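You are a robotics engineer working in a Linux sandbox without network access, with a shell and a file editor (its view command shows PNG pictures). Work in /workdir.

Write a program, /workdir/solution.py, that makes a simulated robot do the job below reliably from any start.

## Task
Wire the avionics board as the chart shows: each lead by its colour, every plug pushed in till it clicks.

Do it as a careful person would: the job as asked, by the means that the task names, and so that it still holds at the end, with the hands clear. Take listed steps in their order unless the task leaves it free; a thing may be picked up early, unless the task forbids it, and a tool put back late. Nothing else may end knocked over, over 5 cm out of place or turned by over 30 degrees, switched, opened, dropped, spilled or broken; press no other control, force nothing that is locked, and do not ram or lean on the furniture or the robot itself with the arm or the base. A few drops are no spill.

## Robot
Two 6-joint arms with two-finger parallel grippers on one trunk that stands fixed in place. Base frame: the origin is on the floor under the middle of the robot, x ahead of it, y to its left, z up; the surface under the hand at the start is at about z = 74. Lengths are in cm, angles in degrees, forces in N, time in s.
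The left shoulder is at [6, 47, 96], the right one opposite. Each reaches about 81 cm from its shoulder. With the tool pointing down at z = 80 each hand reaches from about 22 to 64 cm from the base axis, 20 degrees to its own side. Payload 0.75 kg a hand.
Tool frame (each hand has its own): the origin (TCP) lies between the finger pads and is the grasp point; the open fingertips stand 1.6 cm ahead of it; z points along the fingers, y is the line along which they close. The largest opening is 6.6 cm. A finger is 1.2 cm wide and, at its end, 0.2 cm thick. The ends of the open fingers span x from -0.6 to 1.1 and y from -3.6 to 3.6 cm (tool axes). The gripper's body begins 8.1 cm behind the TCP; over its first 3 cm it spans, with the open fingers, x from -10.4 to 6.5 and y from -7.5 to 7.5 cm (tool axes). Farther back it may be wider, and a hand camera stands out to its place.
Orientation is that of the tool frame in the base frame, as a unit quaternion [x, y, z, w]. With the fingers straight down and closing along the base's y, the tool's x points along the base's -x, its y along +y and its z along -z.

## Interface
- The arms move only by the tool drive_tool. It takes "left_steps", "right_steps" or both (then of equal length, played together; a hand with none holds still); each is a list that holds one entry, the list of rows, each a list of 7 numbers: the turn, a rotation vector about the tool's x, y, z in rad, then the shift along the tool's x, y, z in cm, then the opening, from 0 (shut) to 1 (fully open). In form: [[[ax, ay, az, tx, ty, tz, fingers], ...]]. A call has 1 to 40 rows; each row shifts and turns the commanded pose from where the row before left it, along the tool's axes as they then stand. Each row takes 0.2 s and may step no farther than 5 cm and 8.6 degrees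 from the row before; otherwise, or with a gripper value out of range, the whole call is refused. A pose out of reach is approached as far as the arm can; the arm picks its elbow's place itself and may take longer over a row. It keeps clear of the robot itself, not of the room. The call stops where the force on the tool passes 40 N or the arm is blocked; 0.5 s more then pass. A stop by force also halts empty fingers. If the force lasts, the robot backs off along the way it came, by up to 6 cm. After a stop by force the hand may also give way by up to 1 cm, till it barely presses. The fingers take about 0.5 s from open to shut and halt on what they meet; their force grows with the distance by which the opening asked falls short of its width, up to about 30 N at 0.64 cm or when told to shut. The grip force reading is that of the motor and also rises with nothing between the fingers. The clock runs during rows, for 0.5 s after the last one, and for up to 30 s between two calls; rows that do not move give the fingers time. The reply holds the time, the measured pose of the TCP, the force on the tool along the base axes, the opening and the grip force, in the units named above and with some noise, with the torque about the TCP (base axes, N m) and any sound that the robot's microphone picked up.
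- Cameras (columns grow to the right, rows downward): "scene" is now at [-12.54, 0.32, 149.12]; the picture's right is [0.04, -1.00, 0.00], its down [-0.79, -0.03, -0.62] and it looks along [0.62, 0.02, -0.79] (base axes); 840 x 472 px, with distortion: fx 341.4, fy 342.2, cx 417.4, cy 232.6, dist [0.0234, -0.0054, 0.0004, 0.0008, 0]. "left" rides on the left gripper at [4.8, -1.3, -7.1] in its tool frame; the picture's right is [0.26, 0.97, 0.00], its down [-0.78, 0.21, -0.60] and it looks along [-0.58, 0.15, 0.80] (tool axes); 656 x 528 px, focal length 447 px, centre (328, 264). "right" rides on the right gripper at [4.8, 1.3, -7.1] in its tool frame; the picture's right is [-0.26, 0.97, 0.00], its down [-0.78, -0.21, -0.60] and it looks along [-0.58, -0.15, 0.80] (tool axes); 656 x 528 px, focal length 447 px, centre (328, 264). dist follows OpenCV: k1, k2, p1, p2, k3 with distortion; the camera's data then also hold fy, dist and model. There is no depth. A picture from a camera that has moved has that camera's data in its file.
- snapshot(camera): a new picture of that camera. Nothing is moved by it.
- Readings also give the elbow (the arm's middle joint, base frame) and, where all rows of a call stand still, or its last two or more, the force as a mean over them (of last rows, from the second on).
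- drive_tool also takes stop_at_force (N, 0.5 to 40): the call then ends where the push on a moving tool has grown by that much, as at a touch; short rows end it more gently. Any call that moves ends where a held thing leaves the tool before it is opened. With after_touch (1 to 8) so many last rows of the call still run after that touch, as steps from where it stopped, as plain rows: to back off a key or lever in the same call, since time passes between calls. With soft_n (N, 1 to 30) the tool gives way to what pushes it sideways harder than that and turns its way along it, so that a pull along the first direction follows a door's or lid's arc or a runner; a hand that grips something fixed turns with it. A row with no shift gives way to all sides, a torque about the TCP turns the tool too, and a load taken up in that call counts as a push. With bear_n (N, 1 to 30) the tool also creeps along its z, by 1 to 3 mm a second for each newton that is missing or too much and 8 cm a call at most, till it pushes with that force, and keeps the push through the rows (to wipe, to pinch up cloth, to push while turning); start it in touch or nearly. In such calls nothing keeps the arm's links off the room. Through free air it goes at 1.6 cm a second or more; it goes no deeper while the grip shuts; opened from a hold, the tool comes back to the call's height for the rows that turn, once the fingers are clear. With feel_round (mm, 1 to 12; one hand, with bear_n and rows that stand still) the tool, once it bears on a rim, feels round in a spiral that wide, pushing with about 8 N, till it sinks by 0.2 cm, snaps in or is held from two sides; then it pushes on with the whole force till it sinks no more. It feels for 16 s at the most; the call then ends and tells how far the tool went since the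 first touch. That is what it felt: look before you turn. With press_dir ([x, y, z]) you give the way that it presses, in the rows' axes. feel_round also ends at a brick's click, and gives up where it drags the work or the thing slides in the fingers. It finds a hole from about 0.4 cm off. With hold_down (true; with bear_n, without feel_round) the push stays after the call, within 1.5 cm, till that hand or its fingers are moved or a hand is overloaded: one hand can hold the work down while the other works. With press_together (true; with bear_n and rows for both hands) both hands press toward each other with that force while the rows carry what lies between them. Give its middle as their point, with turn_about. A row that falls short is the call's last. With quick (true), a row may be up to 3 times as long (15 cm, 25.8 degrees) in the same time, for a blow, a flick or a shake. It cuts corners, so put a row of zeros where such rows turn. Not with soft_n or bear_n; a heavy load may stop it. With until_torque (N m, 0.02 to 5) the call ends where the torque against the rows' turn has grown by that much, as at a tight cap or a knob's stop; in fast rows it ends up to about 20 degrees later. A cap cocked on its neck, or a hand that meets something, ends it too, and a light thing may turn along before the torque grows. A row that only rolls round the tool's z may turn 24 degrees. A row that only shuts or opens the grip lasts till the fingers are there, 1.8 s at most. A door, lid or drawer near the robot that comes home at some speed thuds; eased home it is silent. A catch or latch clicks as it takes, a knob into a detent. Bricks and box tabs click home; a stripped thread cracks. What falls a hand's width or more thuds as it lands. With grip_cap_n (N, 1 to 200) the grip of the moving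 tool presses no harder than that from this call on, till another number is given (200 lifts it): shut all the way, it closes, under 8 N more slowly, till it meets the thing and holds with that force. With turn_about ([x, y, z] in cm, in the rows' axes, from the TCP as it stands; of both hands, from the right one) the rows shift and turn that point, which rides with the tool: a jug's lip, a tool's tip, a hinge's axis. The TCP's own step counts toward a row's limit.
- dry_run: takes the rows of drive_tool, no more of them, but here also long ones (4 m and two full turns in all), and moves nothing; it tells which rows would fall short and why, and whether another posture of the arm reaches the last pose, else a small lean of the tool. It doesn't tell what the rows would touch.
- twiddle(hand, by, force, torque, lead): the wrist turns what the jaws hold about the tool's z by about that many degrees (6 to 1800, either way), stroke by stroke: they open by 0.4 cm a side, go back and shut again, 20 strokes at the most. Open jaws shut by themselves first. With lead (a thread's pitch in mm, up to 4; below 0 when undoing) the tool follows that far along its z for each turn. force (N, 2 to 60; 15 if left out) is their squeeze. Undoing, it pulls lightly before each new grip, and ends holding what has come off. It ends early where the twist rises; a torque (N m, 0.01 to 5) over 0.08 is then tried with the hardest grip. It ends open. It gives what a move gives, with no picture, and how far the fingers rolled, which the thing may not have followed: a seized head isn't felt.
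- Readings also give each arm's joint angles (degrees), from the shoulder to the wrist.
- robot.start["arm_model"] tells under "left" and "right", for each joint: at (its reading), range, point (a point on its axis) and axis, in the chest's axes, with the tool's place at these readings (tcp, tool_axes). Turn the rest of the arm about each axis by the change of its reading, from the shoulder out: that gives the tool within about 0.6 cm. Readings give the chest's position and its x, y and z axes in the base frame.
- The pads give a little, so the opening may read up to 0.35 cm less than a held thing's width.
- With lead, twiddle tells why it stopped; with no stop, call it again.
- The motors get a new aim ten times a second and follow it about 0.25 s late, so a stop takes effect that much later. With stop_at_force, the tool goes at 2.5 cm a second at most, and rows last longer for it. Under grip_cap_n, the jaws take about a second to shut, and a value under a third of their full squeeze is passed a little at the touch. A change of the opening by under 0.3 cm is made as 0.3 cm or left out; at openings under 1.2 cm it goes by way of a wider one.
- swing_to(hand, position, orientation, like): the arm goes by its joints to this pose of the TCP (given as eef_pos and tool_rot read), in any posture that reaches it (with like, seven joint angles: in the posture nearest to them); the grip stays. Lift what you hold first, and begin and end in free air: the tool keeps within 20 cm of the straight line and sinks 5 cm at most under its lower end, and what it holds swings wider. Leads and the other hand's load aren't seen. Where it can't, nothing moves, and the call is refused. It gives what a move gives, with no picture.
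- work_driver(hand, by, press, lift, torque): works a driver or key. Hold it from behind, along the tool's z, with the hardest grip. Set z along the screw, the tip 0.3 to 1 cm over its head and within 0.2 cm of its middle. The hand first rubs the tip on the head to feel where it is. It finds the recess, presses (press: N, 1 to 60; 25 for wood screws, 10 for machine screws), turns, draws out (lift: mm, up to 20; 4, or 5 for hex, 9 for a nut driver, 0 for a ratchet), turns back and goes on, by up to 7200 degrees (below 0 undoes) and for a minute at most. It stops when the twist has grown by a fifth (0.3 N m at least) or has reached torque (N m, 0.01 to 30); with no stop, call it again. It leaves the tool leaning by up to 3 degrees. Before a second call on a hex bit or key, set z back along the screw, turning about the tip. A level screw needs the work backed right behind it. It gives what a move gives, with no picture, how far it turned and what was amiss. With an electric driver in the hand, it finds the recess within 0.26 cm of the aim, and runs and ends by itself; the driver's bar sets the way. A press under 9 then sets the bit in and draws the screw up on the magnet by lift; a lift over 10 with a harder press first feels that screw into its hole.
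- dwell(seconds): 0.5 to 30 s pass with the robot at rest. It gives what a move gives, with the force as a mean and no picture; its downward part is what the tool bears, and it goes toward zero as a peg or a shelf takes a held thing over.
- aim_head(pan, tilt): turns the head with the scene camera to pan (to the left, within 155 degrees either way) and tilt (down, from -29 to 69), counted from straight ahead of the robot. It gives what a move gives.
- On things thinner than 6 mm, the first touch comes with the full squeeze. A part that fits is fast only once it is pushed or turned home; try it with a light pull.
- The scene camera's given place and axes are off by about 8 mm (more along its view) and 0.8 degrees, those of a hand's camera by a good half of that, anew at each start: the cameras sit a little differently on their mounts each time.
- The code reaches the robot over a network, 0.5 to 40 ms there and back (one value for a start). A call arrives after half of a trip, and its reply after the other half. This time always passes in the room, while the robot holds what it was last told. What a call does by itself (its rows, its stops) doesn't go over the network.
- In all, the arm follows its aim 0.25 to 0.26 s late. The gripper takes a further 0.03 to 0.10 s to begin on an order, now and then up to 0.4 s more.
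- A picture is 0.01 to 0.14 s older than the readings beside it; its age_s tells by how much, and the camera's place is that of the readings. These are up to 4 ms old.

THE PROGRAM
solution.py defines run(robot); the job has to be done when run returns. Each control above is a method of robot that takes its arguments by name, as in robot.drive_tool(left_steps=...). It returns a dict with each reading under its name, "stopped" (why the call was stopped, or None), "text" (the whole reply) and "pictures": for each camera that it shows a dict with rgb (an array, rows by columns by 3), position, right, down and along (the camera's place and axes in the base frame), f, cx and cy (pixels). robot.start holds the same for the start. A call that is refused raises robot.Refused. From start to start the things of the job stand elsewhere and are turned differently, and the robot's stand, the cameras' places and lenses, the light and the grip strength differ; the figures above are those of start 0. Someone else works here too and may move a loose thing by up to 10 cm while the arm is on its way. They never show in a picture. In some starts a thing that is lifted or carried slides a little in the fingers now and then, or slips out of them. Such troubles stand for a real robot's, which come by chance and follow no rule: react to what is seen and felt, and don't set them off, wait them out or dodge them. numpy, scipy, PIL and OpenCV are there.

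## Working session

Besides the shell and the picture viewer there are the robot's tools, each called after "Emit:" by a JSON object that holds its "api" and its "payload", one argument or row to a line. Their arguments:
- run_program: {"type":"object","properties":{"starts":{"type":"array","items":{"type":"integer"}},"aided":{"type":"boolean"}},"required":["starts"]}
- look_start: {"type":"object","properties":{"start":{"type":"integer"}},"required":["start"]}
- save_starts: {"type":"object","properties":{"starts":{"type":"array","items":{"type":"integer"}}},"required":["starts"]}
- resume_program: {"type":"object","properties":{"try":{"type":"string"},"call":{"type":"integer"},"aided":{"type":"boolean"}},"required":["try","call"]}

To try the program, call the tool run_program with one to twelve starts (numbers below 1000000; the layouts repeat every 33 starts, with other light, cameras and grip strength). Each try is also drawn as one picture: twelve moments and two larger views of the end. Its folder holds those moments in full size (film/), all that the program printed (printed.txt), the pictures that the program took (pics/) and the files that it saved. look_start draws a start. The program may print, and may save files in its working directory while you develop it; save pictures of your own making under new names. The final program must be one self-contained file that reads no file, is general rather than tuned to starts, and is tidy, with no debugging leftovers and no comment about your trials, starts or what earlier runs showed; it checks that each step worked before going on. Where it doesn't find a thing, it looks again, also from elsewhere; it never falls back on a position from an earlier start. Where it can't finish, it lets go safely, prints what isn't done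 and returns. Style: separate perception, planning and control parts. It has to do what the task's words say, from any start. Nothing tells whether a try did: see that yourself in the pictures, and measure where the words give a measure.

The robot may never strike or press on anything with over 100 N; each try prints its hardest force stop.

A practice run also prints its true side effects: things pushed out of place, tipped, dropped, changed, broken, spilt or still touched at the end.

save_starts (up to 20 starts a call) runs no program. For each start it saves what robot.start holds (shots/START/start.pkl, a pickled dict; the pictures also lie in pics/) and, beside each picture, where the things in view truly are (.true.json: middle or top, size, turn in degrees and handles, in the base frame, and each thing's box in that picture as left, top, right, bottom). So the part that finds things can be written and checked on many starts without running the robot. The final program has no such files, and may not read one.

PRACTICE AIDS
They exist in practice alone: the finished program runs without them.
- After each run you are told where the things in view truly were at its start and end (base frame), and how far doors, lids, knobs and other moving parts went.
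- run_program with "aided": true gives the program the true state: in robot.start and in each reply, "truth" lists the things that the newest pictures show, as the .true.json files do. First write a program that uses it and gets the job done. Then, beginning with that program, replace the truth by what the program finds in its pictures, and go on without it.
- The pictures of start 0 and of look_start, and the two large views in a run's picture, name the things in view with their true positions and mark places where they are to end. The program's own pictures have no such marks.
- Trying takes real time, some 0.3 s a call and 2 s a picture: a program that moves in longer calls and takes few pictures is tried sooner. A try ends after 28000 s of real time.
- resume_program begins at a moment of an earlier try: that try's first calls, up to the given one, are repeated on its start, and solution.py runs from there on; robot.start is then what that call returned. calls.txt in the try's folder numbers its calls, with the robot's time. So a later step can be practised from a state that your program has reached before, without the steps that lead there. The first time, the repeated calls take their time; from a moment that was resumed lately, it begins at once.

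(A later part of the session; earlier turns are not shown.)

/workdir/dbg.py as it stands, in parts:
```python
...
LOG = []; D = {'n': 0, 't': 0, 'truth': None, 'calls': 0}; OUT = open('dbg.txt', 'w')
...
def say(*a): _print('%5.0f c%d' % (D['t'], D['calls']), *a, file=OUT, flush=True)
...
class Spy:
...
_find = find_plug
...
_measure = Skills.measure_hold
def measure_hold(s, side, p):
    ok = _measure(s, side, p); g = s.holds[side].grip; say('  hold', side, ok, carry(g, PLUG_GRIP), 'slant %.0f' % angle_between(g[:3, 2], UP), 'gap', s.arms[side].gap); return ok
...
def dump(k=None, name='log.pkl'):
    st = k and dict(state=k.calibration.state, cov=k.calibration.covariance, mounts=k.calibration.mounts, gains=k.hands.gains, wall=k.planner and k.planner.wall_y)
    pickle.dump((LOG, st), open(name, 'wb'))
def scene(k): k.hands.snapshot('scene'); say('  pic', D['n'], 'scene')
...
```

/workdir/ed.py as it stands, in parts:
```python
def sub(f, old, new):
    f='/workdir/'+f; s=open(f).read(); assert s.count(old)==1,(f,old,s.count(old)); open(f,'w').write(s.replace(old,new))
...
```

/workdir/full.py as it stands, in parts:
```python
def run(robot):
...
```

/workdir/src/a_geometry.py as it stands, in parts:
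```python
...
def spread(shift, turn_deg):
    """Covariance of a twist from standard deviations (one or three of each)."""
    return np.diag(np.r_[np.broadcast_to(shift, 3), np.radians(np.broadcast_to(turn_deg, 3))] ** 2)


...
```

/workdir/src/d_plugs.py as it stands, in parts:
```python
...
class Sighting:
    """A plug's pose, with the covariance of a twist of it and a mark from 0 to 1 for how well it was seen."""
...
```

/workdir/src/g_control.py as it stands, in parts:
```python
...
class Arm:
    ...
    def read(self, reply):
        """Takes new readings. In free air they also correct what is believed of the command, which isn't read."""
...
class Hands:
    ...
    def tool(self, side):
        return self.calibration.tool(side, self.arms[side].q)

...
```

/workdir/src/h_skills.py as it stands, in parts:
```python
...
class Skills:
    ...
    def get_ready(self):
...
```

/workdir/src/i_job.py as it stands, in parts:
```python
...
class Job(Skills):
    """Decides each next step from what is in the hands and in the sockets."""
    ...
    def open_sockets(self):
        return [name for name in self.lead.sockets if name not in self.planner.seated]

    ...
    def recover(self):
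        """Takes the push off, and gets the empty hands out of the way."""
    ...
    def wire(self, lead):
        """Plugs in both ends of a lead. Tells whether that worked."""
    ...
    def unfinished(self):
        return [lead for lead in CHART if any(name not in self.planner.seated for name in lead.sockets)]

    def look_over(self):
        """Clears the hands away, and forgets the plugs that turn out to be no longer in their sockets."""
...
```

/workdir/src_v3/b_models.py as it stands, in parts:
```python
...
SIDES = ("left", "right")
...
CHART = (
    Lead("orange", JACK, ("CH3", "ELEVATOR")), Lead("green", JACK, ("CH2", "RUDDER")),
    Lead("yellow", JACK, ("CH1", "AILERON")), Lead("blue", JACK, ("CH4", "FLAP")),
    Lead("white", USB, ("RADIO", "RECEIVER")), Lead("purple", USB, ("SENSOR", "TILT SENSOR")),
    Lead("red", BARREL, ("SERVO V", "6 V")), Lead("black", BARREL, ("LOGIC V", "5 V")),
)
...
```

```bash
cd /workdir && cat src/i_job.py; for f in keys.py dbg.py full.py; do echo "#### $f"; cat $f; done
```

```text
# =============================================================================
# The job
# =============================================================================

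@dataclass
class Plan:
    """Which hand plugs into which socket first, and how each hand has to hold the lead for that."""
    cost: float
    side: str
    socket: str
    holds: dict


class Job(Skills):
    """Decides each next step from what is in the hands and in the sockets."""
    NEW_GRIP_COST, TAKE_OVER_COST, SWAP_COST, FAIR_GRASP_COST = 25, 12, 2, 30
    MOST_STEPS, MOST_SETBACKS = 40, 10
    # Places to look for a lead, nearest first: x, and the distance aside from the board's middle.
    LOOKOUTS = (((39, 27), (39, 40)), ((27, 22), (27, 42), (54, 27), (54, 44)), ((28, 6), (42, 8), (40, 54)))

    def __init__(self, robot):
        super().__init__(robot)
        self.surveys, self.failed_grasps, self.stalls = {}, [], 0

    def open_sockets(self):
        return [name for name in self.lead.sockets if name not in self.planner.seated]

    # ---- choosing

    def new_holds(self, by_cord=False):
        point, slant = (CORD_GRIP, CORD_SLANT) if by_cord else (PLUG_GRIP, SLANT)
        return [Hold(grip_pose(point, slant, across), by_cord) for across in ([False] if self.lead.plug.round else [False, True])]

    def possible_holds(self, side, new):
        """Costed holds: the new ones that the hand could take, and the one of their kind that it has."""
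        present = self.holds.get(side)
        kept = [(0, present)] if present and present.by_cord == new[0].by_cord else []
        return kept + [(self.NEW_GRIP_COST * bool(present), hold) for hold in new]

    def taking_over(self, helping, side, socket, seated):
        """The cheapest hold for a socket that a hand can take from a helper, whom it has to meet face to face."""
        holds = [(self.TAKE_OVER_COST, new) for new in self.new_holds() if new.across == helping.across]
        return self.easiest_seating(side, socket, holds, seated)

    def easiest_seating(self, side, socket, holds, seated):
        """The cheapest of the costed holds for a socket: cost, hold and stance."""
        options = ((cost + stance.cost, hold, stance) for cost, hold in holds for stance in self.seatings(side, socket, hold.grip, seated))
        return cheapest(options) or (np.inf, None, None)

    def plan(self):
        options = []
        lower = min(SIDES, key=lambda side: self.hands.tool(side)[2, 3] if side in self.holds else 0)
        for (socket, second), side in product(permutations(self.lead.sockets), SIDES):
            other, then = OTHER[side], {**self.planner.seated, socket: self.lead.plug}
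            cost, hold, stance = self.easiest_seating(side, socket, self.possible_holds(side, self.new_holds()), self.planner.seated)
            if stance is None:
                continue
            cost += self.SWAP_COST * (side != lower)
            shared = self.easiest_seating(other, second, self.possible_holds(other, self.new_holds()), then)[:2]
            alone = [(extra + self.taking_over(cord, side, second, then)[0], cord)
                     for extra, cord in self.possible_holds(other, self.new_holds(by_cord=True)) if shared[0] > self.TAKE_OVER_COST]
            options += [(cost + more, stance, socket, {side: hold, other: helping}) for more, helping in (shared, *alone)]
        best = Plan(np.inf, None, None, None)
        for cost, stance, socket, holds in sorted(options, key=first):
            if cost < best.cost:
                cost += min(waiting for waiting, _ in self.waiting_places(OTHER[stance.side], holds, stance))
                if cost < best.cost:
                    best = Plan(cost, stance.side, socket, holds)
        if best.cost == np.inf:
            raise Setback("the hands can't get at the sockets")
        return best

    def lying_options(self, picture):
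        for sighting in lying_plugs(picture, self.lead, self.calibration.board()):
            failures = sum(np.linalg.norm(place - sighting.middle) < 2 for place in self.failed_grasps)
            doubt = 40 * ramp(sighting.mark, 0.9, 0.6) + 8 * clutter(picture, self.lead, sighting) + 12 * failures
            for side in SIDES:
                yield doubt + min(grasp[0] for grasp in self.table_grasps(side, sighting)), side, sighting

    def fetch(self):
        """Finds the lead and takes the plug that is easiest to get at."""
        options = []
        for places in self.LOOKOUTS:
            for lookout in product(SIDES, places):
                if lookout not in self.surveys:
                    self.surveys[lookout] = self.survey(lookout[0], *lookout[1])
                if self.surveys[lookout] is not None:
                    options += self.lying_options(self.surveys[lookout])
            best = cheapest(options)
            if best and best[0] < self.FAIR_GRASP_COST:
                break
        if best is None:
            raise Setback("the lead is not to be seen")
        self.failed_grasps.append(best[2].middle)
        self.take_from_table(best[1], best[2])

    # ---- doing

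    def start_afresh(self):
        """Pulls out the end that is seated, to have the whole lead in hand again."""
        socket = next(name for name in self.lead.sockets if name in self.planner.seated)
        others = {name: plug for name, plug in self.planner.seated.items() if name != socket}
        best = cheapest(self.easiest_seating(side, socket, [(0, new) for new in self.new_holds()], others)
                        for side in SIDES if side not in self.holds)
        if best is None:
            return self.lay_down() if self.holds else self.give_up()
        self.unplug(socket, *best[1:])

    @staticmethod
    def give_up():
        raise Setback("the hands can't get at the sockets")

    def finish_second_end(self, socket):
        for side, hold in self.holds.items():
            if self.stalls < 3 and hold.by_cord:
                wanted = self.taking_over(hold, OTHER[side], socket, self.planner.seated)[1]
                if wanted:
                    return self.take_over(side, wanted)
            elif self.stalls < 3 and self.easiest_seating(side, socket, [(0, hold)], self.planner.seated)[1]:
                return self.plug_in(side, socket)
        self.start_afresh()

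    def next_step(self):
        self.check_holds()
        sockets = self.open_sockets()
        if len(sockets) == 1:
            return self.finish_second_end(sockets[0])
        if not self.holds:
            return self.fetch()
        plan = self.plan()
        if len(self.holds) == 1:
            holder = next(iter(self.holds))
            return self.lay_down() if self.stalls > 3 else self.pass_free_end(holder, plan.holds[OTHER[holder]])
        for side in reversed(list(self.holds)):
            if plan.holds[side] is not self.holds[side] or (self.stalls > 2 and side == plan.side):
                return self.release_end(side)
        self.plug_in(plan.side, plan.socket)

    def recover(self):
        """Takes the push off, and gets the empty hands out of the way."""
        self.surveys.clear()
        for side in SIDES:
            self.hands.relax(side)
        self.forget_lost_holds()
        for side in SIDES:
            tool = self.hands.tool(side)
            if side not in self.holds:
                self.hands.set_gap(side, max(self.arms[side].gap, 2))
                if tool[2, 3] < self.rest_pose(side)[2, 3] - 3:
                    self.hands.move(side, self.drawn_back(tool), speed=10)
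                self.rest(side)

    def wire(self, lead):
        """Plugs in both ends of a lead. Tells whether that worked."""
        self.lead, self.failed_grasps = lead, []
        self.stalls, setbacks, shaken = 0, 0, False
        for _ in range(self.MOST_STEPS):
            self.planner.whim = min(6, 2 * self.stalls)
            try:
                if shaken:
                    shaken = False
                    self.recover()
                if not self.open_sockets() or setbacks > self.MOST_SETBACKS:
                    break
                self.next_step()
                self.stalls = 0
            except Setback as setback:
                print(f"{lead.colour} lead: {setback}")
                self.stalls, setbacks, shaken = self.stalls + 1, setbacks + 1, True
        self.empty_hands()
        return not self.open_sockets()

    def empty_hands(self):
        self.planner.whim = 0
        try:
            self.lay_down()
        except Setback:
            for side in self.holds:
                self.hands.set_gap(side, 3)
            self.holds.clear()

    def unfinished(self):
        return [lead for lead in CHART if any(name not in self.planner.seated for name in lead.sockets)]

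    def look_over(self):
        """Clears the hands away, and forgets the plugs that turn out to be no longer in their sockets."""
        try:
            self.recover()
            for side in SIDES:
                for name in self.open_holes(side):
                    del self.planner.seated[name]
        except Setback as setback:
            print(f"Looking the board over: {setback}")


def run(robot):
    job = Job(robot)
    for _ in range(3):
        try:
            job.get_ready()
            break
        except Setback as setback:
            print(f"Getting ready: {setback}")
    else:
        print("Not done: no lead is plugged in.")
        return
    for _ in range(2):
        leads = job.unfinished()
        for lead in leads:
            job.wire(lead)
        if leads:
            job.look_over()
    for lead in job.unfinished():
        print(f"Not done: the {lead.colour} lead.")
#### keys.py
KEYS = {(34.2, 8.41, 100.46): 0, (34.13, 8.52, 100.75): 1, (35.06, 2.85, 96.99): 2, (35.06, 2.87, 97.06): 3, (34.49, 7.09, 97.06): 4, (27.56, 8.54, 107.82): 5, (28.65, 2.75, 103.9): 6, (34.68, 5.91, 97.04): 7, (35.1, 2.62, 99.69): 8, (28.48, 4.75, 105.71): 9, (34.96, 3.8, 97.02): 10, (28.13, 6.43, 105.94): 11, (35.12, 1.33, 96.92): 12, (34.53, 7.09, 103.81): 13, (35.19, -0.33, 96.98): 14, (34.89, 4.41, 99.07): 15, (28.44, 4.9, 104.54): 16, (34.98, 3.47, 96.96): 17, (28.73, -1.43, 97.04): 18, (28.4, 4.94, 105.46): 19, (33.79, 10.04, 102.84): 20, (28.12, 6.56, 105.06): 21, (35.01, 3.14, 97.0): 22, (28.04, 6.76, 105.19): 23, (34.62, 6.63, 103.41): 24, (34.75, 5.24, 100.0): 25, (35.21, -1.13, 96.89): 26, (34.42, 7.69, 100.69): 27, (35.18, -0.49, 96.95): 28, (34.44, 7.38, 99.87): 29, (34.96, 4.25, 99.49): 30, (35.05, 3.08, 96.99): 31, (34.38, 7.74, 97.09): 32}
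def start_number(robot): return min(KEYS.items(), key=lambda kv: np.linalg.norm(np.array(kv[0]) - robot.start["left_eef_pos"]))[1]
#### dbg.py

# ---- debugging hooks (development only)
import pickle, time, traceback
np.set_printoptions(precision=2, suppress=True, linewidth=200)
LOG = []; D = {'n': 0, 't': 0, 'truth': None, 'calls': 0}; OUT = open('dbg.txt', 'w')
_print = print
def say(*a): _print('%5.0f c%d' % (D['t'], D['calls']), *a, file=OUT, flush=True)
def print(*a): say('!!', *a)
class Spy:
    def __init__(s, robot): s._r = robot; s.start = robot.start; s.Refused = robot.Refused
    def __getattr__(s, name):
        f = getattr(s._r, name)
        def call(**kw):
            r = f(**kw); D['calls'] += 1; D['t'] = r.get('t', D['t'])
            if name == 'snapshot':
                D['n'] += 1; D['truth'] = r.get('truth'); p = r['pictures'][kw['camera']]
                D['meta'] = {k: v for k, v in p.items() if k != 'rgb'}; D['cam'] = kw['camera']
            else:
                ex = [l for l in r['text'].split('\n') if l and not l.startswith(("stops so far", 't:', 'left_', 'right_', 'chest', 'head ', 'left joints', 'right joints'))]
                if ex: say('>>', ' | '.join(ex)[:230])
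                LOG.append(('call', D['calls'], name, {k: v for k, v in r.items() if k not in ('pictures', 'truth', 'text')}))
            return r
        return call
_read = Arm.read
def read(s, reply):
    c, q0, dr = s.commanded, s.q, s.driven.copy(); _read(s, reply)
    if c is not None: LOG.append(('arm', D['calls'], s.side, dict(cmd=c, q0=q0, q=s.q, after=s.commanded, driven=dr, pressing=s.pressing, w=s.wrench, J=s.chain.jacobian(s.q)[1])))
Arm.read = read
_look = Hands.look
def look(s, side):
    p = _look(s, side); p.n = D['n']; p.truth = D['truth']; p.call = D['calls']
    LOG.append(('look', D['n'], dict(side=side, call=D['calls'], meta=D['meta'], pose=p.pose, gains=s.gains[side], mount=s.calibration.mount(side), gap=s.arms[side].gap, q=s.arms[side].q, truth=D['truth'], board=s.calibration.board(), tool=s.tool(side))))
    return p
Hands.look = look
def true_plug(p, lead, middle):
    ts = [t for t in (p.truth or []) if t['name'] == lead.colour + ' plug']
    return min(ts, key=lambda t: np.linalg.norm(np.array(t['centre']) - middle), default=None)
_find = find_plug
def find_plug(p, lead, expected):
    s = _find(p, lead, expected); LOG.append(('find', p.n, lead.colour, (expected.pose, expected.covariance), s and (s.pose, s.covariance, s.mark)))
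    if s is None: say('  pic', p.n, 'NO', lead.colour, 'expected', expected.middle); return s
    c = carry(s.pose, (lead.plug.tip + CORD_END) / 2); t = true_plug(p, lead, c)
    say('  pic', p.n, 'mark %.2f' % s.mark, 'at', s.middle, 'moved', s.middle - expected.middle, 'tilt %.0f' % angle_between(s.pose[:3, 2], -UP),
        '' if lead.plug.round else 'roll %.0f' % np.degrees(twist_between(expected.pose, s.pose)[5]), *(('err', c - t['centre'], t['tilt']) if t else ()))
    return s
_lying = lying_plugs
def lying_plugs(p, lead, z):
    f = _lying(p, lead, z)
    for s in f: LOG.append(('find', p.n, lead.colour, (s.pose, s.covariance), (s.pose, s.covariance, s.mark)))
    if f: say('  pic', p.n, 'lying', *[(s.middle[:2].round(1).tolist(), round(azimuth_of(s.pose[:3, 2])), round(s.mark, 2), round(float(clutter(p, lead, s)), 1)) for s in f])
    return f
_observe = Calibration.observe
def observe(s, side, q, p, names, least):
    before = inverse(s.tool(side, q)) @ s.board(); n = _observe(s, side, q, p, names, least)
    at = [*SOCKETS[names[0]], 0] if len(names) == 1 else [0, 0, 0]
    if least < 5 or n < 5: say('  pic', p.n, side, 'sockets', n, 'shift', s.tool(side, q)[:3, :3] @ (carry(inverse(s.tool(side, q)) @ s.board(), at) - carry(before, at)))
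    return n
Calibration.observe = observe
_close = Skills.close_on
def close_on(s, side, hold):
    try: _close(s, side, hold)
    finally: say('  closed', side, s.arms[side].gap, 'grip', carry(hold.grip, CORD_GRIP if hold.by_cord else PLUG_GRIP), 'slant %.0f' % angle_between(hold.grip[:3, 2], UP), 'az %.0f' % azimuth_of(s.hands.tool(side)[:3, 2]), 'across' * bool(hold.across))
Skills.close_on = close_on
_measure = Skills.measure_hold
def measure_hold(s, side, p):
    ok = _measure(s, side, p); g = s.holds[side].grip; say('  hold', side, ok, carry(g, PLUG_GRIP), 'slant %.0f' % angle_between(g[:3, 2], UP), 'gap', s.arms[side].gap); return ok
Skills.measure_hold = measure_hold
_settle = Hands.settle
def settle(s, side, tool, point, *a):
    c = D['calls']; _settle(s, side, tool, point, *a); LOG.append(('settle', D['calls'] - c, carry(s.tool(side), point) - carry(tool, point)))
    if a and a[0] < .18: say('  settled', D['calls'] - c, carry(s.tool(side), point) - carry(tool, point), 'az %.0f' % azimuth_of(tool[:3, 2]), 'q', np.degrees(s.arms[side].q).round())
Hands.settle = settle
_press = Hands.press
def press(s, side, tool, point, newtons, *a):
    def tip(): return min((carry(s.tool(side), point) - s.calibration.socket(n) for n in SOCKETS), key=np.linalg.norm)
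    b = tip()
    try: _press(s, side, tool, point, newtons, *a)
    finally: say('  press', newtons, 'tip', tip(), 'F', s.arms[side].wrench[:3].round(), 'gap', s.arms[side].gap)
Hands.press = press
def trace(name):
    f = getattr(Job, name)
    def g(s, *a):
        say(name.upper(), s.lead and s.lead.colour, *[x for x in a if isinstance(x, (str, int))], *['cord' if x.by_cord else 'across' if x.across else 'plug' for x in a if isinstance(x, Hold)]); r = f(s, *a)
        if name == 'plan': say('  plan %.1f' % r.cost, r.side, r.socket, {k: 'cord' * h.by_cord + ('across' if h.across else 'plug' * (not h.by_cord)) for k, h in r.holds.items()})
        return r
    setattr(Job, name, g)
for name in ('take_from_table', 'pass_free_end', 'take_over', 'release_end', 'plug_in', 'plan', 'recover', 'lay_down', 'unplug'):
    if hasattr(Job, name): trace(name)
def dump(k=None, name='log.pkl'):
    st = k and dict(state=k.calibration.state, cov=k.calibration.covariance, mounts=k.calibration.mounts, gains=k.hands.gains, wall=k.planner and k.planner.wall_y)
    pickle.dump((LOG, st), open(name, 'wb'))
def scene(k): k.hands.snapshot('scene'); say('  pic', D['n'], 'scene')
def overview(k):
    for side in SIDES[1:]:
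        k.arms[side].opening = 1.0
        k.travel({side: k.viewing(side, k.calibration.board()[:3, 3] + 3 * UP, tool_axes(-20 * OUTWARD[side], 15), 32, 10)}); say('  pic', k.hands.look(side).n, 'overview'); k.rest(side)
#### full.py
def run(robot):
    k = Job(Spy(robot)); t0 = time.time()
    try:
        k.get_ready(); say('board', k.calibration.state[:4], 'wall', k.planner.wall_y)
        for lead in CHART:
            say('RESULT', lead.colour, k.wire(lead)); scene(k)
        k.rest(*SIDES); overview(k)
    except Exception: say(traceback.format_exc())
    finally: dump(k); say('real', time.time() - t0)
```

```bash
cd /workdir && cat fake.py; cat rep.sh sh.sh ed.py
```

```text
# kinematic stand-in for the robot: catches plain programming and planning errors before a real run
exec(open('dev.py').read())
N=int(sys.argv[2]); d=load(f'shots/{N}/start.pkl')
class Fake:
    start=d
    class Refused(Exception): pass
    def __init__(s): s.r={k:v for k,v in d.items() if k!='pictures'}; s.r['stopped']=None; s.r['text']=''; s.ch={h:Chain(d['arm_model'][h],pose(None,[0,0,96])) for h in SIDES}; s.M={h:inverse(read_tool(d,h))@Picture(d['pictures'][h]).pose for h in SIDES}
    def snapshot(s,camera):
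        p=dict(d['pictures'][camera])
        if camera in SIDES: T=read_tool(s.r,camera)@s.M[camera]; p.update(right=T[:3,0],down=T[:3,1],along=T[:3,2],position=T[:3,3])
        return {'pictures':{camera:p}}
    def aim_head(s,**k): return s.r
    def dwell(s,**k): return s.r
    def drive_tool(s,**k):
        for h in SIDES:
            if h+'_steps' in k:
                T=read_tool(s.r,h); q=np.radians(s.r[h+'_joint angles']); m=s.ch[h].moving; assert len(k[h+'_steps'][0])<=40
                for w in k[h+'_steps'][0]: T=nudged(T,np.r_[w[3:6],w[:3]]); q[m]=s.ch[h].solve(T,q[m])
                s.r[h+'_eef_pos']=T[:3,3]; s.r[h+'_tool_rot']=Rotation.from_matrix(T[:3,:3]).as_quat(); s.r[h+'_joint angles']=np.degrees(q); s.r[h+'_finger_gap']=w[6]*6.6 or GAP[h]
        s.r['t']+=.5+.2*len(k.get('left_steps',k.get('right_steps'))[0]); s.r['heard']='snap'
        return dict(s.r)
Arm.LAG_BACK=Arm.LAG_FORTH=np.zeros(6)
Calibration.observe=lambda *a:9
fit_fingers=lambda p,m,g:(m,spread(.01,.01))
colour_gains=lambda *a:np.ones(3)
find_plug=lambda p,l,e:Sighting(e.pose,e.covariance,1)
exec(open('keys.py').read()); start_number=lambda r:N; clutter=lambda *a:0
lying_plugs=lambda p,l,z:[Sighting(pose(frame_along([-1,0,0],[0,-1,0]),(27,32 if l.colour in 'orange yellow white black' else -40,74.6)),None,1)]
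exec(open('dbg.py').read().replace("'dbg.txt'","'fake/%d.txt'"%N).replace("pickle.dump((LOG, st), open(name, 'wb'))","pass")); GAP={}
_c=Skills.close_on
def c_(s,side,hold): GAP[side]=hold.width(s.lead.plug)-.15; _c(s,side,hold)
Skills.close_on=c_
exec(open(sys.argv[1]).read()); t=time.time(); run(Fake()); print('cpu',time.time()-t)
#!/bin/bash
# rep.sh RUN: setbacks and results of each start
for d in runs/$1_start*; do echo "== ${d#runs/} ok: $(grep -c 'RESULT.*True' $d/dbg.txt) $(grep 'RESULT.*False' $d/dbg.txt | awk '{print $4}' | tr '\n' ' ')"; grep -E "!!|Error|thud|leant" $d/dbg.txt | sed 's/  */ /g; s/ c[0-9]* / /; s/!! //; s/ lead:/:/; s/a move was stopped: stopped in row/stop/; s/(the readings.*//; s/; the commanded.*//' | cut -c1-${2:-100}; done
#!/bin/bash
# sh.sh RUN START t0 t1 : log lines between two sim times
awk -v a=$3 -v b=$4 '$1>=a&&$1<=b' runs/$1_start$2/dbg.txt | grep -v '>> stops so far' | sed 's/  */ /g; s/ | stops so far.*//; s/\[ /[/g; s/ \]/]/g' | cut -c1-${5:-150}
def sub(f, old, new):
    f='/workdir/'+f; s=open(f).read(); assert s.count(old)==1,(f,old,s.count(old)); open(f,'w').write(s.replace(old,new))
def between(f, a, b, new):
    f='/workdir/'+f; s=open(f).read(); i=s.index(a); j=s.index(b,i) if b else len(s); open(f,'w').write(s[:i]+new+s[j:])
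```

```bash
cd /workdir && cat > e1.py <<'EOF'
from ed import *
sub('dbg.py', """def find_plug(p, lead, expected):
    s = _find(p, lead, expected); LOG.append(('find', p.n, lead.colour, (expected.pose, expected.covariance), s and (s.pose, s.covariance, s.mark)))""",
"""def find_plug(p, lead, expected, *a):
    s = _find(p, lead, expected, *a); LOG.append(('find', p.n, lead.colour, (expected.pose, expected.covariance), s and (s.pose, s.covariance, s.mark), a))""")
sub('dbg.py', """def measure_hold(s, side, p):
    ok = _measure(s, side, p);""", """def measure_hold(s, side, p, *a):
    ok = _measure(s, side, p, *a);""")
sub('dbg.py', "finally: say('  press', newtons, 'tip'", "finally: say('  press', np.round(newtons), 'tip'")
sub('dbg.py', """            r = f(**kw); D['calls'] += 1""", """            if time.time() - T0 > D.get('limit', 3300): raise TimeoutError('real time is up')
            r = f(**kw); D['calls'] += 1""")
sub('dbg.py', "_print = print", "_print = print; T0 = time.time()")
sub('fake.py', "find_plug=lambda p,l,e:Sighting(e.pose,e.covariance,1)", "find_plug=lambda p,l,e,*a:Sighting(e.pose,spread(.1,2),1)")
sub('fake.py', "74.6)),None,1)]", "74.6)),spread(.1,2),1)]")
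open('full.py','w').write('''def run(robot):
    k = Job(Spy(robot)); t0 = time.time()
    try:
        k.get_ready(); say('board', k.calibration.state[:4], 'wall', k.planner.wall_y)
        for _ in range(2):
            leads = k.unfinished()
            for lead in leads:
                say('RESULT', lead.colour, k.wire(lead)); scene(k)
            if leads: k.look_over()
        say('UNFINISHED', [l.colour for l in k.unfinished()])
    except Exception: say(traceback.format_exc())
    finally: dump(k); say('real', time.time() - t0)
''')
EOF
python e1.py; cat dev.py; ./build.sh keys.py dbg.py full.py; (timeout 400 python fake.py full.py 7 & timeout 400 python fake.py full.py 12; wait); grep -vE "pic|press|hold|closed|settled" fake/7.txt | cut -c1-150 | head -90
```

```text
import pickle,glob,json,sys,os,time
for f in sorted(glob.glob('/workdir/src/[0a-y]_*.py')): exec(compile(open(f).read(),f,'exec'))
np.set_printoptions(precision=2,suppress=True,linewidth=160)
def load(f): return pickle.load(open(f,'rb'))
def bgr(pic): return pic.rgb[:,:,::-1].clip(0,255).astype('u1').copy()
def draw_outline(im,pic,parts,T,col=(0,0,255),s=1):
    P,N,k=outline(pic,parts,T,120)
    for u in pic.pixels(carry(T,P)):
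        if np.abs(u).max()<3000: cv2.circle(im,tuple(int(a) for a in (u+.5)*s*16-8),8,col,-1,cv2.LINE_AA,4)
def read_tool(r,h): return pose(Rotation.from_quat(r[h+'_tool_rot']).as_matrix(),r[h+'_eef_pos'])
def grid(ims,cols,scale=1,out='v/m.png'):
    ims=[cv2.resize(i,None,fx=scale,fy=scale,interpolation=cv2.INTER_AREA) for i in ims]
    H=max(i.shape[0] for i in ims);W=max(i.shape[1] for i in ims)
    ims=[np.pad(i,((0,H-i.shape[0]),(0,W-i.shape[1]),(0,0))) for i in ims]
    ims+=[ims[0]*0]*(-len(ims)%cols)
    cv2.imwrite(out,np.vstack([np.hstack(ims[i:i+cols]) for i in range(0,len(ims),cols)]))
class Run:
    def __init__(s,name):
        s.dir='runs/'+name; s.log,s.st=load(s.dir+'/log.pkl')
        s.looks={e[1]:e[2] for e in s.log if e[0]=='look'}; s.finds=[e[1:] for e in s.log if e[0]=='find']
        s.files=[f for f in sorted(glob.glob(s.dir+'/pics/*.png'),key=lambda f:int(os.path.basename(f).split('_')[0])) if not os.path.basename(f).startswith('000')]
    def raw(s,n): return cv2.imread(s.files[n-1])
    def pic(s,n):
        L=s.looks[n]; p=Picture({**L['meta'],'rgb':s.raw(n)[:,:,::-1]},L['gains']); p.pose=L['pose']; hide_fingers(p,L['mount'],L['gap']); return p
    def show(s,n,mask=False):
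        if n not in s.looks: im=s.raw(n); im=cv2.resize(im[60:324,256:584],None,fx=2,fy=2,interpolation=cv2.INTER_CUBIC)
        else:
            p=s.pic(n); im=bgr(p)
            if mask: im[cv2.morphologyEx(p.hidden,cv2.MORPH_GRADIENT,np.ones((2,2)))>0]=(0,255,255)
            for m,col,e,r in s.finds:
                if m==n:
                    plug=[l for l in CHART if l.colour==col][0].plug
                    draw_outline(im,p,plug.parts,inverse(p.pose)@(r[0] if r else e[0]),(255,255,0) if r else (255,0,255))
            P=carry(inverse(p.pose)@s.looks[n]['board'],[(*v,0) for v in SOCKETS.values()])
            for u in p.pixels(P[P[:,2]>3]): cv2.drawMarker(im,tuple(int(a) for a in np.rint(u)),(0,0,255),cv2.MARKER_CROSS,7)
            im=im[::-1,::-1].copy()
        cv2.putText(im,str(n),(5,25),0,.9,(0,0,255),2); return im
def scatter(x,y,c=None,title='',W=250,H=300,ylim=None):
    im=np.full((H,W,3),255,'u1'); x0,x1=x.min(),x.max(); y0,y1=ylim or (y.min(),y.max())
    X=lambda v:int(10+(v-x0)/(x1-x0+1e-9)*(W-20)); Y=lambda v:int(H-10-(v-y0)/(y1-y0+1e-9)*(H-35))
    cv2.line(im,(X(0),0),(X(0),H),(180,)*3); cv2.line(im,(0,Y(0)),(W,Y(0)),(180,)*3)
    for i in range(len(x)): cv2.circle(im,(X(x[i]),Y(y[i])),1,(0,0,0) if c is None else (0,0,255) if c[i]>0 else (255,0,0),-1)
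    cv2.putText(im,f'{title} x{x0:.1f}..{x1:.1f} y{y0:.1f}..{y1:.1f}',(2,14),0,.42,(0,90,0)); cv2.rectangle(im,(0,0),(W-1,H-1),(0,0,0)); return im
   30 c25 board [ 43.6  -10.85  77.2    0.  ] wall -71.0
   37 c33 TAKE_FROM_TABLE orange left
   44 c42 PLAN orange
   44 c42   plan 3.1 right CH3 {'right': 'plug', 'left': 'plug'}
   44 c42 PASS_FREE_END orange left plug
   58 c54 PLAN orange
   58 c54   plan 2.7 right CH3 {'right': 'plug', 'left': 'plug'}
   58 c54 PLUG_IN orange right CH3
   77 c65 PLUG_IN orange left ELEVATOR
   89 c75 LAY_DOWN orange
   89 c75 RESULT orange True
   89 c76 TAKE_FROM_TABLE green right
   96 c85 PLAN green
   96 c85   plan 1.8 left CH2 {'left': 'plug', 'right': 'plug'}
   96 c85 PASS_FREE_END green right plug
  111 c97 PLAN green
  111 c97   plan 1.9 left CH2 {'left': 'plug', 'right': 'plug'}
  111 c97 PLUG_IN green left CH2
  124 c107 PLUG_IN green right RUDDER
  138 c117 LAY_DOWN green
  138 c117 RESULT green True
  138 c118 TAKE_FROM_TABLE yellow left
  145 c127 PLAN yellow
  145 c127   plan 1.3 right AILERON {'right': 'plug', 'left': 'plug'}
  145 c127 PASS_FREE_END yellow left plug
  159 c139 PLAN yellow
  159 c139   plan 1.4 right CH1 {'right': 'plug', 'left': 'plug'}
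  159 c139 PLUG_IN yellow right CH1
  177 c150 PLUG_IN yellow left AILERON
  190 c160 LAY_DOWN yellow
  190 c160 RESULT yellow True
  190 c161 TAKE_FROM_TABLE blue right
  196 c170 PLAN blue
  196 c170   plan 16.2 right CH4 {'right': 'plug', 'left': 'cord'}
  196 c170 PASS_FREE_END blue right cord
  211 c181 PLAN blue
  211 c181   plan 14.4 right CH4 {'right': 'plug', 'left': 'cord'}
  211 c181 PLUG_IN blue right CH4
  224 c191 TAKE_OVER blue left plug
  240 c205 PLUG_IN blue right FLAP
  255 c215 LAY_DOWN blue
  255 c215 RESULT blue True
  255 c216 TAKE_FROM_TABLE white left
  262 c225 PLAN white
  262 c225   plan 1.4 right RADIO {'right': 'plug', 'left': 'plug'}
  262 c225 PASS_FREE_END white left plug
  277 c238 PLAN white
  277 c238   plan 1.2 right RADIO {'right': 'plug', 'left': 'plug'}
  277 c238 PLUG_IN white right RADIO
  294 c249 PLUG_IN white left RECEIVER
  308 c259 LAY_DOWN white
  308 c259 RESULT white True
  308 c260 TAKE_FROM_TABLE purple right
  315 c269 PLAN purple
  315 c269   plan 16.8 right SENSOR {'right': 'plug', 'left': 'cordacross'}
  315 c269 PASS_FREE_END purple right cord
  330 c280 PLAN purple
  330 c280   plan 15.2 right SENSOR {'right': 'plug', 'left': 'cordacross'}
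  330 c280 PLUG_IN purple right SENSOR
  342 c290 TAKE_OVER purple left across
  355 c304 PLUG_IN purple right TILT SENSOR
  367 c314 LAY_DOWN purple
  367 c314 RESULT purple True
  367 c315 TAKE_FROM_TABLE red right
  373 c324 PLAN red
  373 c324   plan 1.6 left 6 V {'left': 'plug', 'right': 'plug'}
  373 c324 PASS_FREE_END red right plug
  388 c336 PLAN red
  388 c336   plan 2.1 left 6 V {'left': 'plug', 'right': 'plug'}
  388 c336 PLUG_IN red left 6 V
  401 c346 PLUG_IN red right SERVO V
  413 c356 LAY_DOWN red
  413 c356 RESULT red True
  413 c357 TAKE_FROM_TABLE black left
  419 c366 PLAN black
  419 c366   plan 2.9 right LOGIC V {'right': 'plug', 'left': 'plug'}
  419 c366 PASS_FREE_END black left plug
  434 c378 PLAN black
  434 c378   plan 2.4 right LOGIC V {'right': 'plug', 'left': 'plug'}
  434 c378 PLUG_IN black right LOGIC V
  447 c388 PLUG_IN black left 5 V
  458 c398 LAY_DOWN black
  458 c398 RESULT black True
  458 c399 RECOVER black
  469 c407 UNFINISHED []
  469 c407 real 58.26907157897949
  469 c407 !! cpu 58.31411957740784
```

```bash
cd /workdir && python - <<'EOF'
from ed import *
sub('fake.py', "exec(open('keys.py').read());", """if len(sys.argv)>3: CHART=tuple(next(l for l in CHART if l.colour==c) for c in sys.argv[3].split(','))
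TAG=sys.argv[4] if len(sys.argv)>4 else ''
exec(open('keys.py').read());""")
sub('fake.py', """"'fake/%d.txt'"%N""", """"'fake/%d%s.txt'"%(N,TAG)""")
EOF
(for n in 18 22 23 28; do timeout 300 python fake.py full.py $n; done) & (for n in 7 12 18 23; do timeout 300 python fake.py full.py $n orange,green,yellow,blue,red,black,white,purple b; done); wait
for f in fake/{7,12,18,22,23,28}.txt fake/*b.txt; do echo "$f $(grep board $f | cut -c10-60) rel $(grep -c RELEASE $f) over $(grep -c TAKE_OVER $f) unpl $(grep -c UNPLUG $f) $(grep UNFIN $f)"; grep '!!' $f | grep -v cpu | cut -c1-100| head -5; grep -B1 PLUG_IN $f | grep 'plan' | awk '{printf "%s:%s:%s ", $4,$5,$6}'; echo; done
```

```text
fake/7.txt  board [ 43.6  -10.85  77.2    0.  ] wall -71.0 rel 0 over 2 unpl 0   469 c407 UNFINISHED []
2.7:right:CH3 1.9:left:CH2 1.4:right:CH1 14.4:right:CH4 1.2:right:RADIO 15.2:right:SENSOR 2.1:left:6 2.4:right:LOGIC 
fake/12.txt  board [ 44.35 -14.1   77.2    0.  ] wall -73.5 rel 0 over 2 unpl 0   473 c406 UNFINISHED []
9.8:left:ELEVATOR 8.2:left:CH2 1.5:right:CH1 14.3:right:CH4 1.2:right:RADIO 15.0:right:SENSOR 5.6:left:6 2.4:right:LOGIC 
fake/18.txt  board [ 41.35 -13.85  77.2    0.  ] wall -71.5 rel 0 over 2 unpl 0   478 c409 UNFINISHED []
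4.3:right:CH3 3.5:left:CH2 1.5:right:CH1 14.4:right:CH4 2.7:right:RADIO 16.7:right:SENSOR 2.6:left:6 2.4:right:LOGIC 
fake/22.txt  board [47.6 -9.1 77.2  0. ] wall -68.5 rel 0 over 2 unpl 0   468 c407 UNFINISHED []
4.4:right:CH3 3.3:left:CH2 1.6:right:CH1 14.4:right:CH4 1.2:right:RADIO 14.6:right:SENSOR 2.2:left:6 2.4:right:LOGIC 
fake/23.txt  board [48.1  -9.35 77.2  -0.03] wall -67.5 rel 0 over 2 unpl 0   461 c405 UNFINISHED []
6.1:right:CH3 4.0:left:CH2 1.7:right:CH1 14.4:right:CH4 1.2:right:RADIO 14.6:right:SENSOR 2.1:left:6 2.4:right:LOGIC 
fake/28.txt  board [47.35 -7.85 77.2   0.  ] wall -67.0 rel 0 over 2 unpl 0   468 c407 UNFINISHED []
2.6:right:CH3 2.4:left:CH2 1.6:right:CH1 14.4:right:CH4 1.2:right:RADIO 14.6:right:SENSOR 2.1:left:6 2.4:right:LOGIC 
fake/12b.txt  board [ 44.35 -14.1   77.2    0.  ] wall -73.5 rel 0 over 2 unpl 0   484 c407 UNFINISHED []
9.8:left:ELEVATOR 8.2:left:CH2 1.5:right:CH1 14.3:right:CH4 2.5:left:SERVO 1.2:right:LOGIC 2.1:right:RADIO 22.0:right:TILT 
fake/18b.txt  board [ 41.35 -13.85  77.2    0.  ] wall -71.5 rel 0 over 2 unpl 0   485 c410 UNFINISHED []
4.3:right:CH3 3.5:left:CH2 1.5:right:CH1 14.4:right:CH4 1.7:left:6 1.2:right:LOGIC 3.6:right:RADIO 21.8:right:TILT 
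fake/23b.txt  board [48.1  -9.35 77.2  -0.03] wall -67.5 rel 0 over 2 unpl 0   472 c405 UNFINISHED []
6.1:right:CH3 4.0:left:CH2 1.7:right:CH1 14.4:right:CH4 1.3:left:6 1.2:right:LOGIC 2.1:right:RADIO 15.7:right:TILT 
fake/7b.txt  board [ 43.6  -10.85  77.2    0.  ] wall -71.0 rel 0 over 2 unpl 0   486 c408 UNFINISHED []
2.7:right:CH3 1.9:left:CH2 1.4:right:CH1 14.4:right:CH4 1.2:left:SERVO 1.1:right:LOGIC 2.1:right:RADIO 19.4:right:TILT 
```

```bash
cd /workdir && O=orange,green,yellow,blue,red,purple,black,white; (for n in 7 18 2; do timeout 300 python fake.py full.py $n $O c; done) & (for n in 12 23 10; do timeout 300 python fake.py full.py $n $O c; done); wait
for f in fake/*c.txt; do echo "$f $(grep board $f | cut -c10-60) rel $(grep -c RELEASE $f) over $(grep -c TAKE_OVER $f) unpl $(grep -c UNPLUG $f) $(grep UNFIN $f)"; grep '!!' $f | grep -v cpu | cut -c1-100| head -5; grep -B1 PLUG_IN $f | grep 'plan' | awk '{printf "%s:%s:%s ", $4,$5,$6}'; echo; done; grep -E "plan|PLUG_IN" fake/18c.txt | tail -15 | cut -c1-120
```

```text
fake/10c.txt  board [42.85 -9.1  77.2   0.  ] wall -68.0 rel 0 over 1 unpl 0   473 c398 UNFINISHED []
1.6:right:CH3 1.4:left:CH2 1.4:right:CH1 14.4:right:CH4 1.1:left:SERVO 12.2:left:SENSOR 1.8:right:5 10.8:right:RADIO 
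fake/12c.txt  board [ 44.35 -14.1   77.2    0.  ] wall -73.5 rel 0 over 2 unpl 0   484 c407 UNFINISHED []
9.8:left:ELEVATOR 8.2:left:CH2 1.5:right:CH1 14.3:right:CH4 2.5:left:SERVO 22.0:right:TILT 2.4:right:LOGIC 10.8:right:RADIO 
fake/18c.txt  board [ 41.35 -13.85  77.2    0.  ] wall -71.5 rel 0 over 2 unpl 0   485 c410 UNFINISHED []
4.3:right:CH3 3.5:left:CH2 1.5:right:CH1 14.4:right:CH4 1.7:left:6 21.8:right:TILT 2.4:right:LOGIC 12.2:right:RADIO 
fake/23c.txt  board [48.1  -9.35 77.2  -0.03] wall -67.5 rel 0 over 2 unpl 0   472 c405 UNFINISHED []
6.1:right:CH3 4.0:left:CH2 1.7:right:CH1 14.4:right:CH4 1.3:left:6 15.7:right:TILT 2.4:right:LOGIC 10.8:right:RADIO 
fake/2c.txt  board [40.85 -4.1  77.2   0.  ] wall -65.0 rel 0 over 0 unpl 0   460 c387 UNFINISHED []
1.3:right:CH3 1.3:left:CH2 1.8:right:CH1 5.7:left:CH4 1.1:left:SERVO 3.7:left:SENSOR 1.9:right:5 15.2:right:RADIO 
fake/7c.txt  board [ 43.6  -10.85  77.2    0.  ] wall -71.0 rel 0 over 2 unpl 0   486 c408 UNFINISHED []
2.7:right:CH3 1.9:left:CH2 1.4:right:CH1 14.4:right:CH4 1.2:left:SERVO 19.4:right:TILT 2.4:right:LOGIC 10.8:right:RADIO 
  282 c241   plan 1.7 left 6 V {'left': 'plug', 'right': 'plug'}
  282 c241 PLUG_IN red left 6 V
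  295 c251 PLUG_IN red right SERVO V
  319 c271   plan 24.1 right TILT SENSOR {'right': 'plug', 'left': 'cordacross'}
  335 c282   plan 21.8 right TILT SENSOR {'right': 'plug', 'left': 'cordacross'}
  335 c282 PLUG_IN purple right TILT SENSOR
  367 c307 PLUG_IN purple right SENSOR
  386 c327   plan 3.0 right LOGIC V {'right': 'plug', 'left': 'plug'}
  401 c340   plan 2.4 right LOGIC V {'right': 'plug', 'left': 'plug'}
  401 c340 PLUG_IN black right LOGIC V
  414 c350 PLUG_IN black left 5 V
  437 c370   plan 12.6 right RADIO {'right': 'across', 'left': 'plug'}
  452 c383   plan 12.2 right RADIO {'right': 'across', 'left': 'plug'}
  452 c383 PLUG_IN white right RADIO
  469 c394 PLUG_IN white left RECEIVER
```

```bash
cd /workdir && cat > ft1.py <<'EOF'
def run(robot):
    k = Job(Spy(robot)); k.get_ready()
    def attempt(name, f):
        try: f(); say('OK', name, {s: k.hands.tool(s)[:3,3].round(1).tolist() for s in SIDES}, list(k.holds), list(k.planner.seated))
        except Setback as e: say('SETBACK', name, e); k.recover()
    for lead in (CHART[0], CHART[3], CHART[4], CHART[5]):
        k.lead = lead
        for steps in (1, 2, 3):
            k.failed_grasps = []; k.stalls = 0
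            for _ in range(steps): attempt('step', k.next_step)
            attempt('lay%d' % steps, k.lay_down); k.recover()
        attempt('afresh', k.next_step)
        while k.open_sockets(): attempt('step', k.next_step)
EOF
(timeout 500 python fake.py ft1.py 7 & timeout 500 python fake.py ft1.py 23; wait) 2>&1 | tail -20; for n in 7 23; do grep -E "SETBACK|lay[123]|afresh|UNPLUG|RELEASE" fake/$n.txt | cut -c1-130; done
```

```text
   45 c44 OK lay1 {'left': [31.5, 32.0, 85.7], 'right': [30.0, -36.0, 100.0]} [] []
   77 c77 RELEASE_END orange right
   81 c81 OK lay2 {'left': [36.5, 3.6, 117.7], 'right': [40.2, -5.0, 96.9]} [] []
  137 c128 OK lay3 {'left': [52.0, 3.2, 89.2], 'right': [30.0, -36.0, 100.0]} [] ['CH3']
  143 c132 UNPLUG orange CH3 plug
  154 c143 OK afresh {'left': [30.0, 36.0, 100.0], 'right': [45.7, -11.7, 87.5]} ['right'] []
  209 c193 OK lay1 {'left': [30.0, 36.0, 100.0], 'right': [31.5, -40.0, 85.7]} [] ['ELEVATOR', 'CH3']
  242 c225 RELEASE_END blue left
  251 c230 OK lay2 {'left': [40.2, -5.7, 98.9], 'right': [36.5, -14.3, 117.7]} [] ['ELEVATOR', 'CH3']
  300 c274 OK lay3 {'left': [33.9, -9.7, 94.5], 'right': [30.0, -36.0, 100.0]} [] ['ELEVATOR', 'CH3', 'CH4']
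  306 c278 UNPLUG blue CH4 plug
  317 c289 OK afresh {'left': [30.0, 36.0, 100.0], 'right': [46.0, -15.8, 87.4]} ['right'] ['ELEVATOR', 'CH3']
  389 c353 OK lay1 {'left': [31.5, 32.0, 85.8], 'right': [30.0, -36.0, 100.0]} [] ['ELEVATOR', 'CH3', 'CH4', 'FLAP']
  423 c387 RELEASE_END white right
  426 c391 OK lay2 {'left': [36.4, 3.7, 117.8], 'right': [41.2, -4.7, 96.9]} [] ['ELEVATOR', 'CH3', 'CH4', 'FLAP']
  491 c442 OK lay3 {'left': [34.0, 1.6, 82.2], 'right': [30.0, -36.0, 100.0]} [] ['ELEVATOR', 'CH3', 'CH4', 'FLAP', 'RADIO']
  496 c446 UNPLUG white RADIO across
  506 c456 OK afresh {'left': [41.8, -5.8, 86.4], 'right': [30.0, -36.0, 100.0]} ['left'] ['ELEVATOR', 'CH3', 'CH4', 'FLAP']
  558 c508 OK lay1 {'left': [30.0, 36.0, 100.0], 'right': [31.5, -40.0, 85.8]} [] ['ELEVATOR', 'CH3', 'CH4', 'FLAP', 'RADIO', 'REC
  591 c540 RELEASE_END purple left
  597 c545 OK lay2 {'left': [40.1, -5.7, 98.9], 'right': [38.5, -15.1, 117.8]} [] ['ELEVATOR', 'CH3', 'CH4', 'FLAP', 'RADIO', 'REC
  646 c589 OK lay3 {'left': [45.4, -3.7, 94.5], 'right': [30.0, -36.0, 100.0]} [] ['ELEVATOR', 'CH3', 'CH4', 'FLAP', 'RADIO', 'REC
  653 c593 UNPLUG purple SENSOR plug
  663 c604 OK afresh {'left': [30.0, 36.0, 100.0], 'right': [41.5, -15.1, 87.1]} ['right'] ['ELEVATOR', 'CH3', 'CH4', 'FLAP', 'RAD
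   45 c44 OK lay1 {'left': [31.5, 32.0, 85.7], 'right': [30.0, -36.0, 100.0]} [] []
   76 c77 RELEASE_END orange right
   80 c81 OK lay2 {'left': [36.0, 5.1, 117.7], 'right': [39.7, -3.5, 96.9]} [] []
  132 c127 OK lay3 {'left': [49.4, 6.5, 89.1], 'right': [30.0, -36.0, 100.0]} [] ['CH3']
  137 c131 UNPLUG orange CH3 plug
  148 c142 OK afresh {'left': [30.0, 36.0, 100.0], 'right': [50.0, -10.4, 87.9]} ['right'] []
  202 c193 OK lay1 {'left': [30.0, 36.0, 100.0], 'right': [31.5, -40.0, 85.7]} [] ['ELEVATOR', 'CH3']
  235 c225 RELEASE_END blue left
  241 c230 OK lay2 {'left': [43.5, -4.2, 98.9], 'right': [43.0, -13.5, 117.7]} [] ['ELEVATOR', 'CH3']
  293 c274 OK lay3 {'left': [38.2, -8.3, 94.5], 'right': [30.0, -36.0, 100.0]} [] ['ELEVATOR', 'CH3', 'CH4']
  299 c278 UNPLUG blue CH4 plug
  310 c289 OK afresh {'left': [30.0, 36.0, 100.0], 'right': [50.3, -14.3, 87.7]} ['right'] ['ELEVATOR', 'CH3']
  385 c353 OK lay1 {'left': [31.5, 32.0, 85.8], 'right': [30.0, -36.0, 100.0]} [] ['ELEVATOR', 'CH3', 'CH4', 'FLAP']
  418 c387 RELEASE_END white right
  421 c391 OK lay2 {'left': [35.9, 5.2, 117.7], 'right': [40.7, -3.2, 96.9]} [] ['ELEVATOR', 'CH3', 'CH4', 'FLAP']
  485 c442 OK lay3 {'left': [38.7, 3.1, 82.2], 'right': [30.0, -36.0, 100.0]} [] ['ELEVATOR', 'CH3', 'CH4', 'FLAP', 'RADIO']
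  491 c446 UNPLUG white RADIO plug
  500 c456 OK afresh {'left': [30.0, 36.0, 100.0], 'right': [45.9, -4.2, 86.3]} ['right'] ['ELEVATOR', 'CH3', 'CH4', 'FLAP']
  557 c508 OK lay1 {'left': [30.0, 36.0, 100.0], 'right': [31.5, -40.0, 85.8]} [] ['ELEVATOR', 'CH3', 'CH4', 'FLAP', 'RECEIVER', '
  589 c540 RELEASE_END purple left
  596 c545 OK lay2 {'left': [38.5, -11.2, 98.9], 'right': [40.2, -20.6, 117.8]} [] ['ELEVATOR', 'CH3', 'CH4', 'FLAP', 'RECEIVER', 
  646 c589 OK lay3 {'left': [49.7, -2.1, 94.5], 'right': [30.0, -36.0, 100.0]} [] ['ELEVATOR', 'CH3', 'CH4', 'FLAP', 'RECEIVER', '
  652 c593 UNPLUG purple SENSOR plug
  663 c604 OK afresh {'left': [30.0, 36.0, 100.0], 'right': [45.9, -13.6, 87.4]} ['right'] ['ELEVATOR', 'CH3', 'CH4', 'FLAP', 'REC
```

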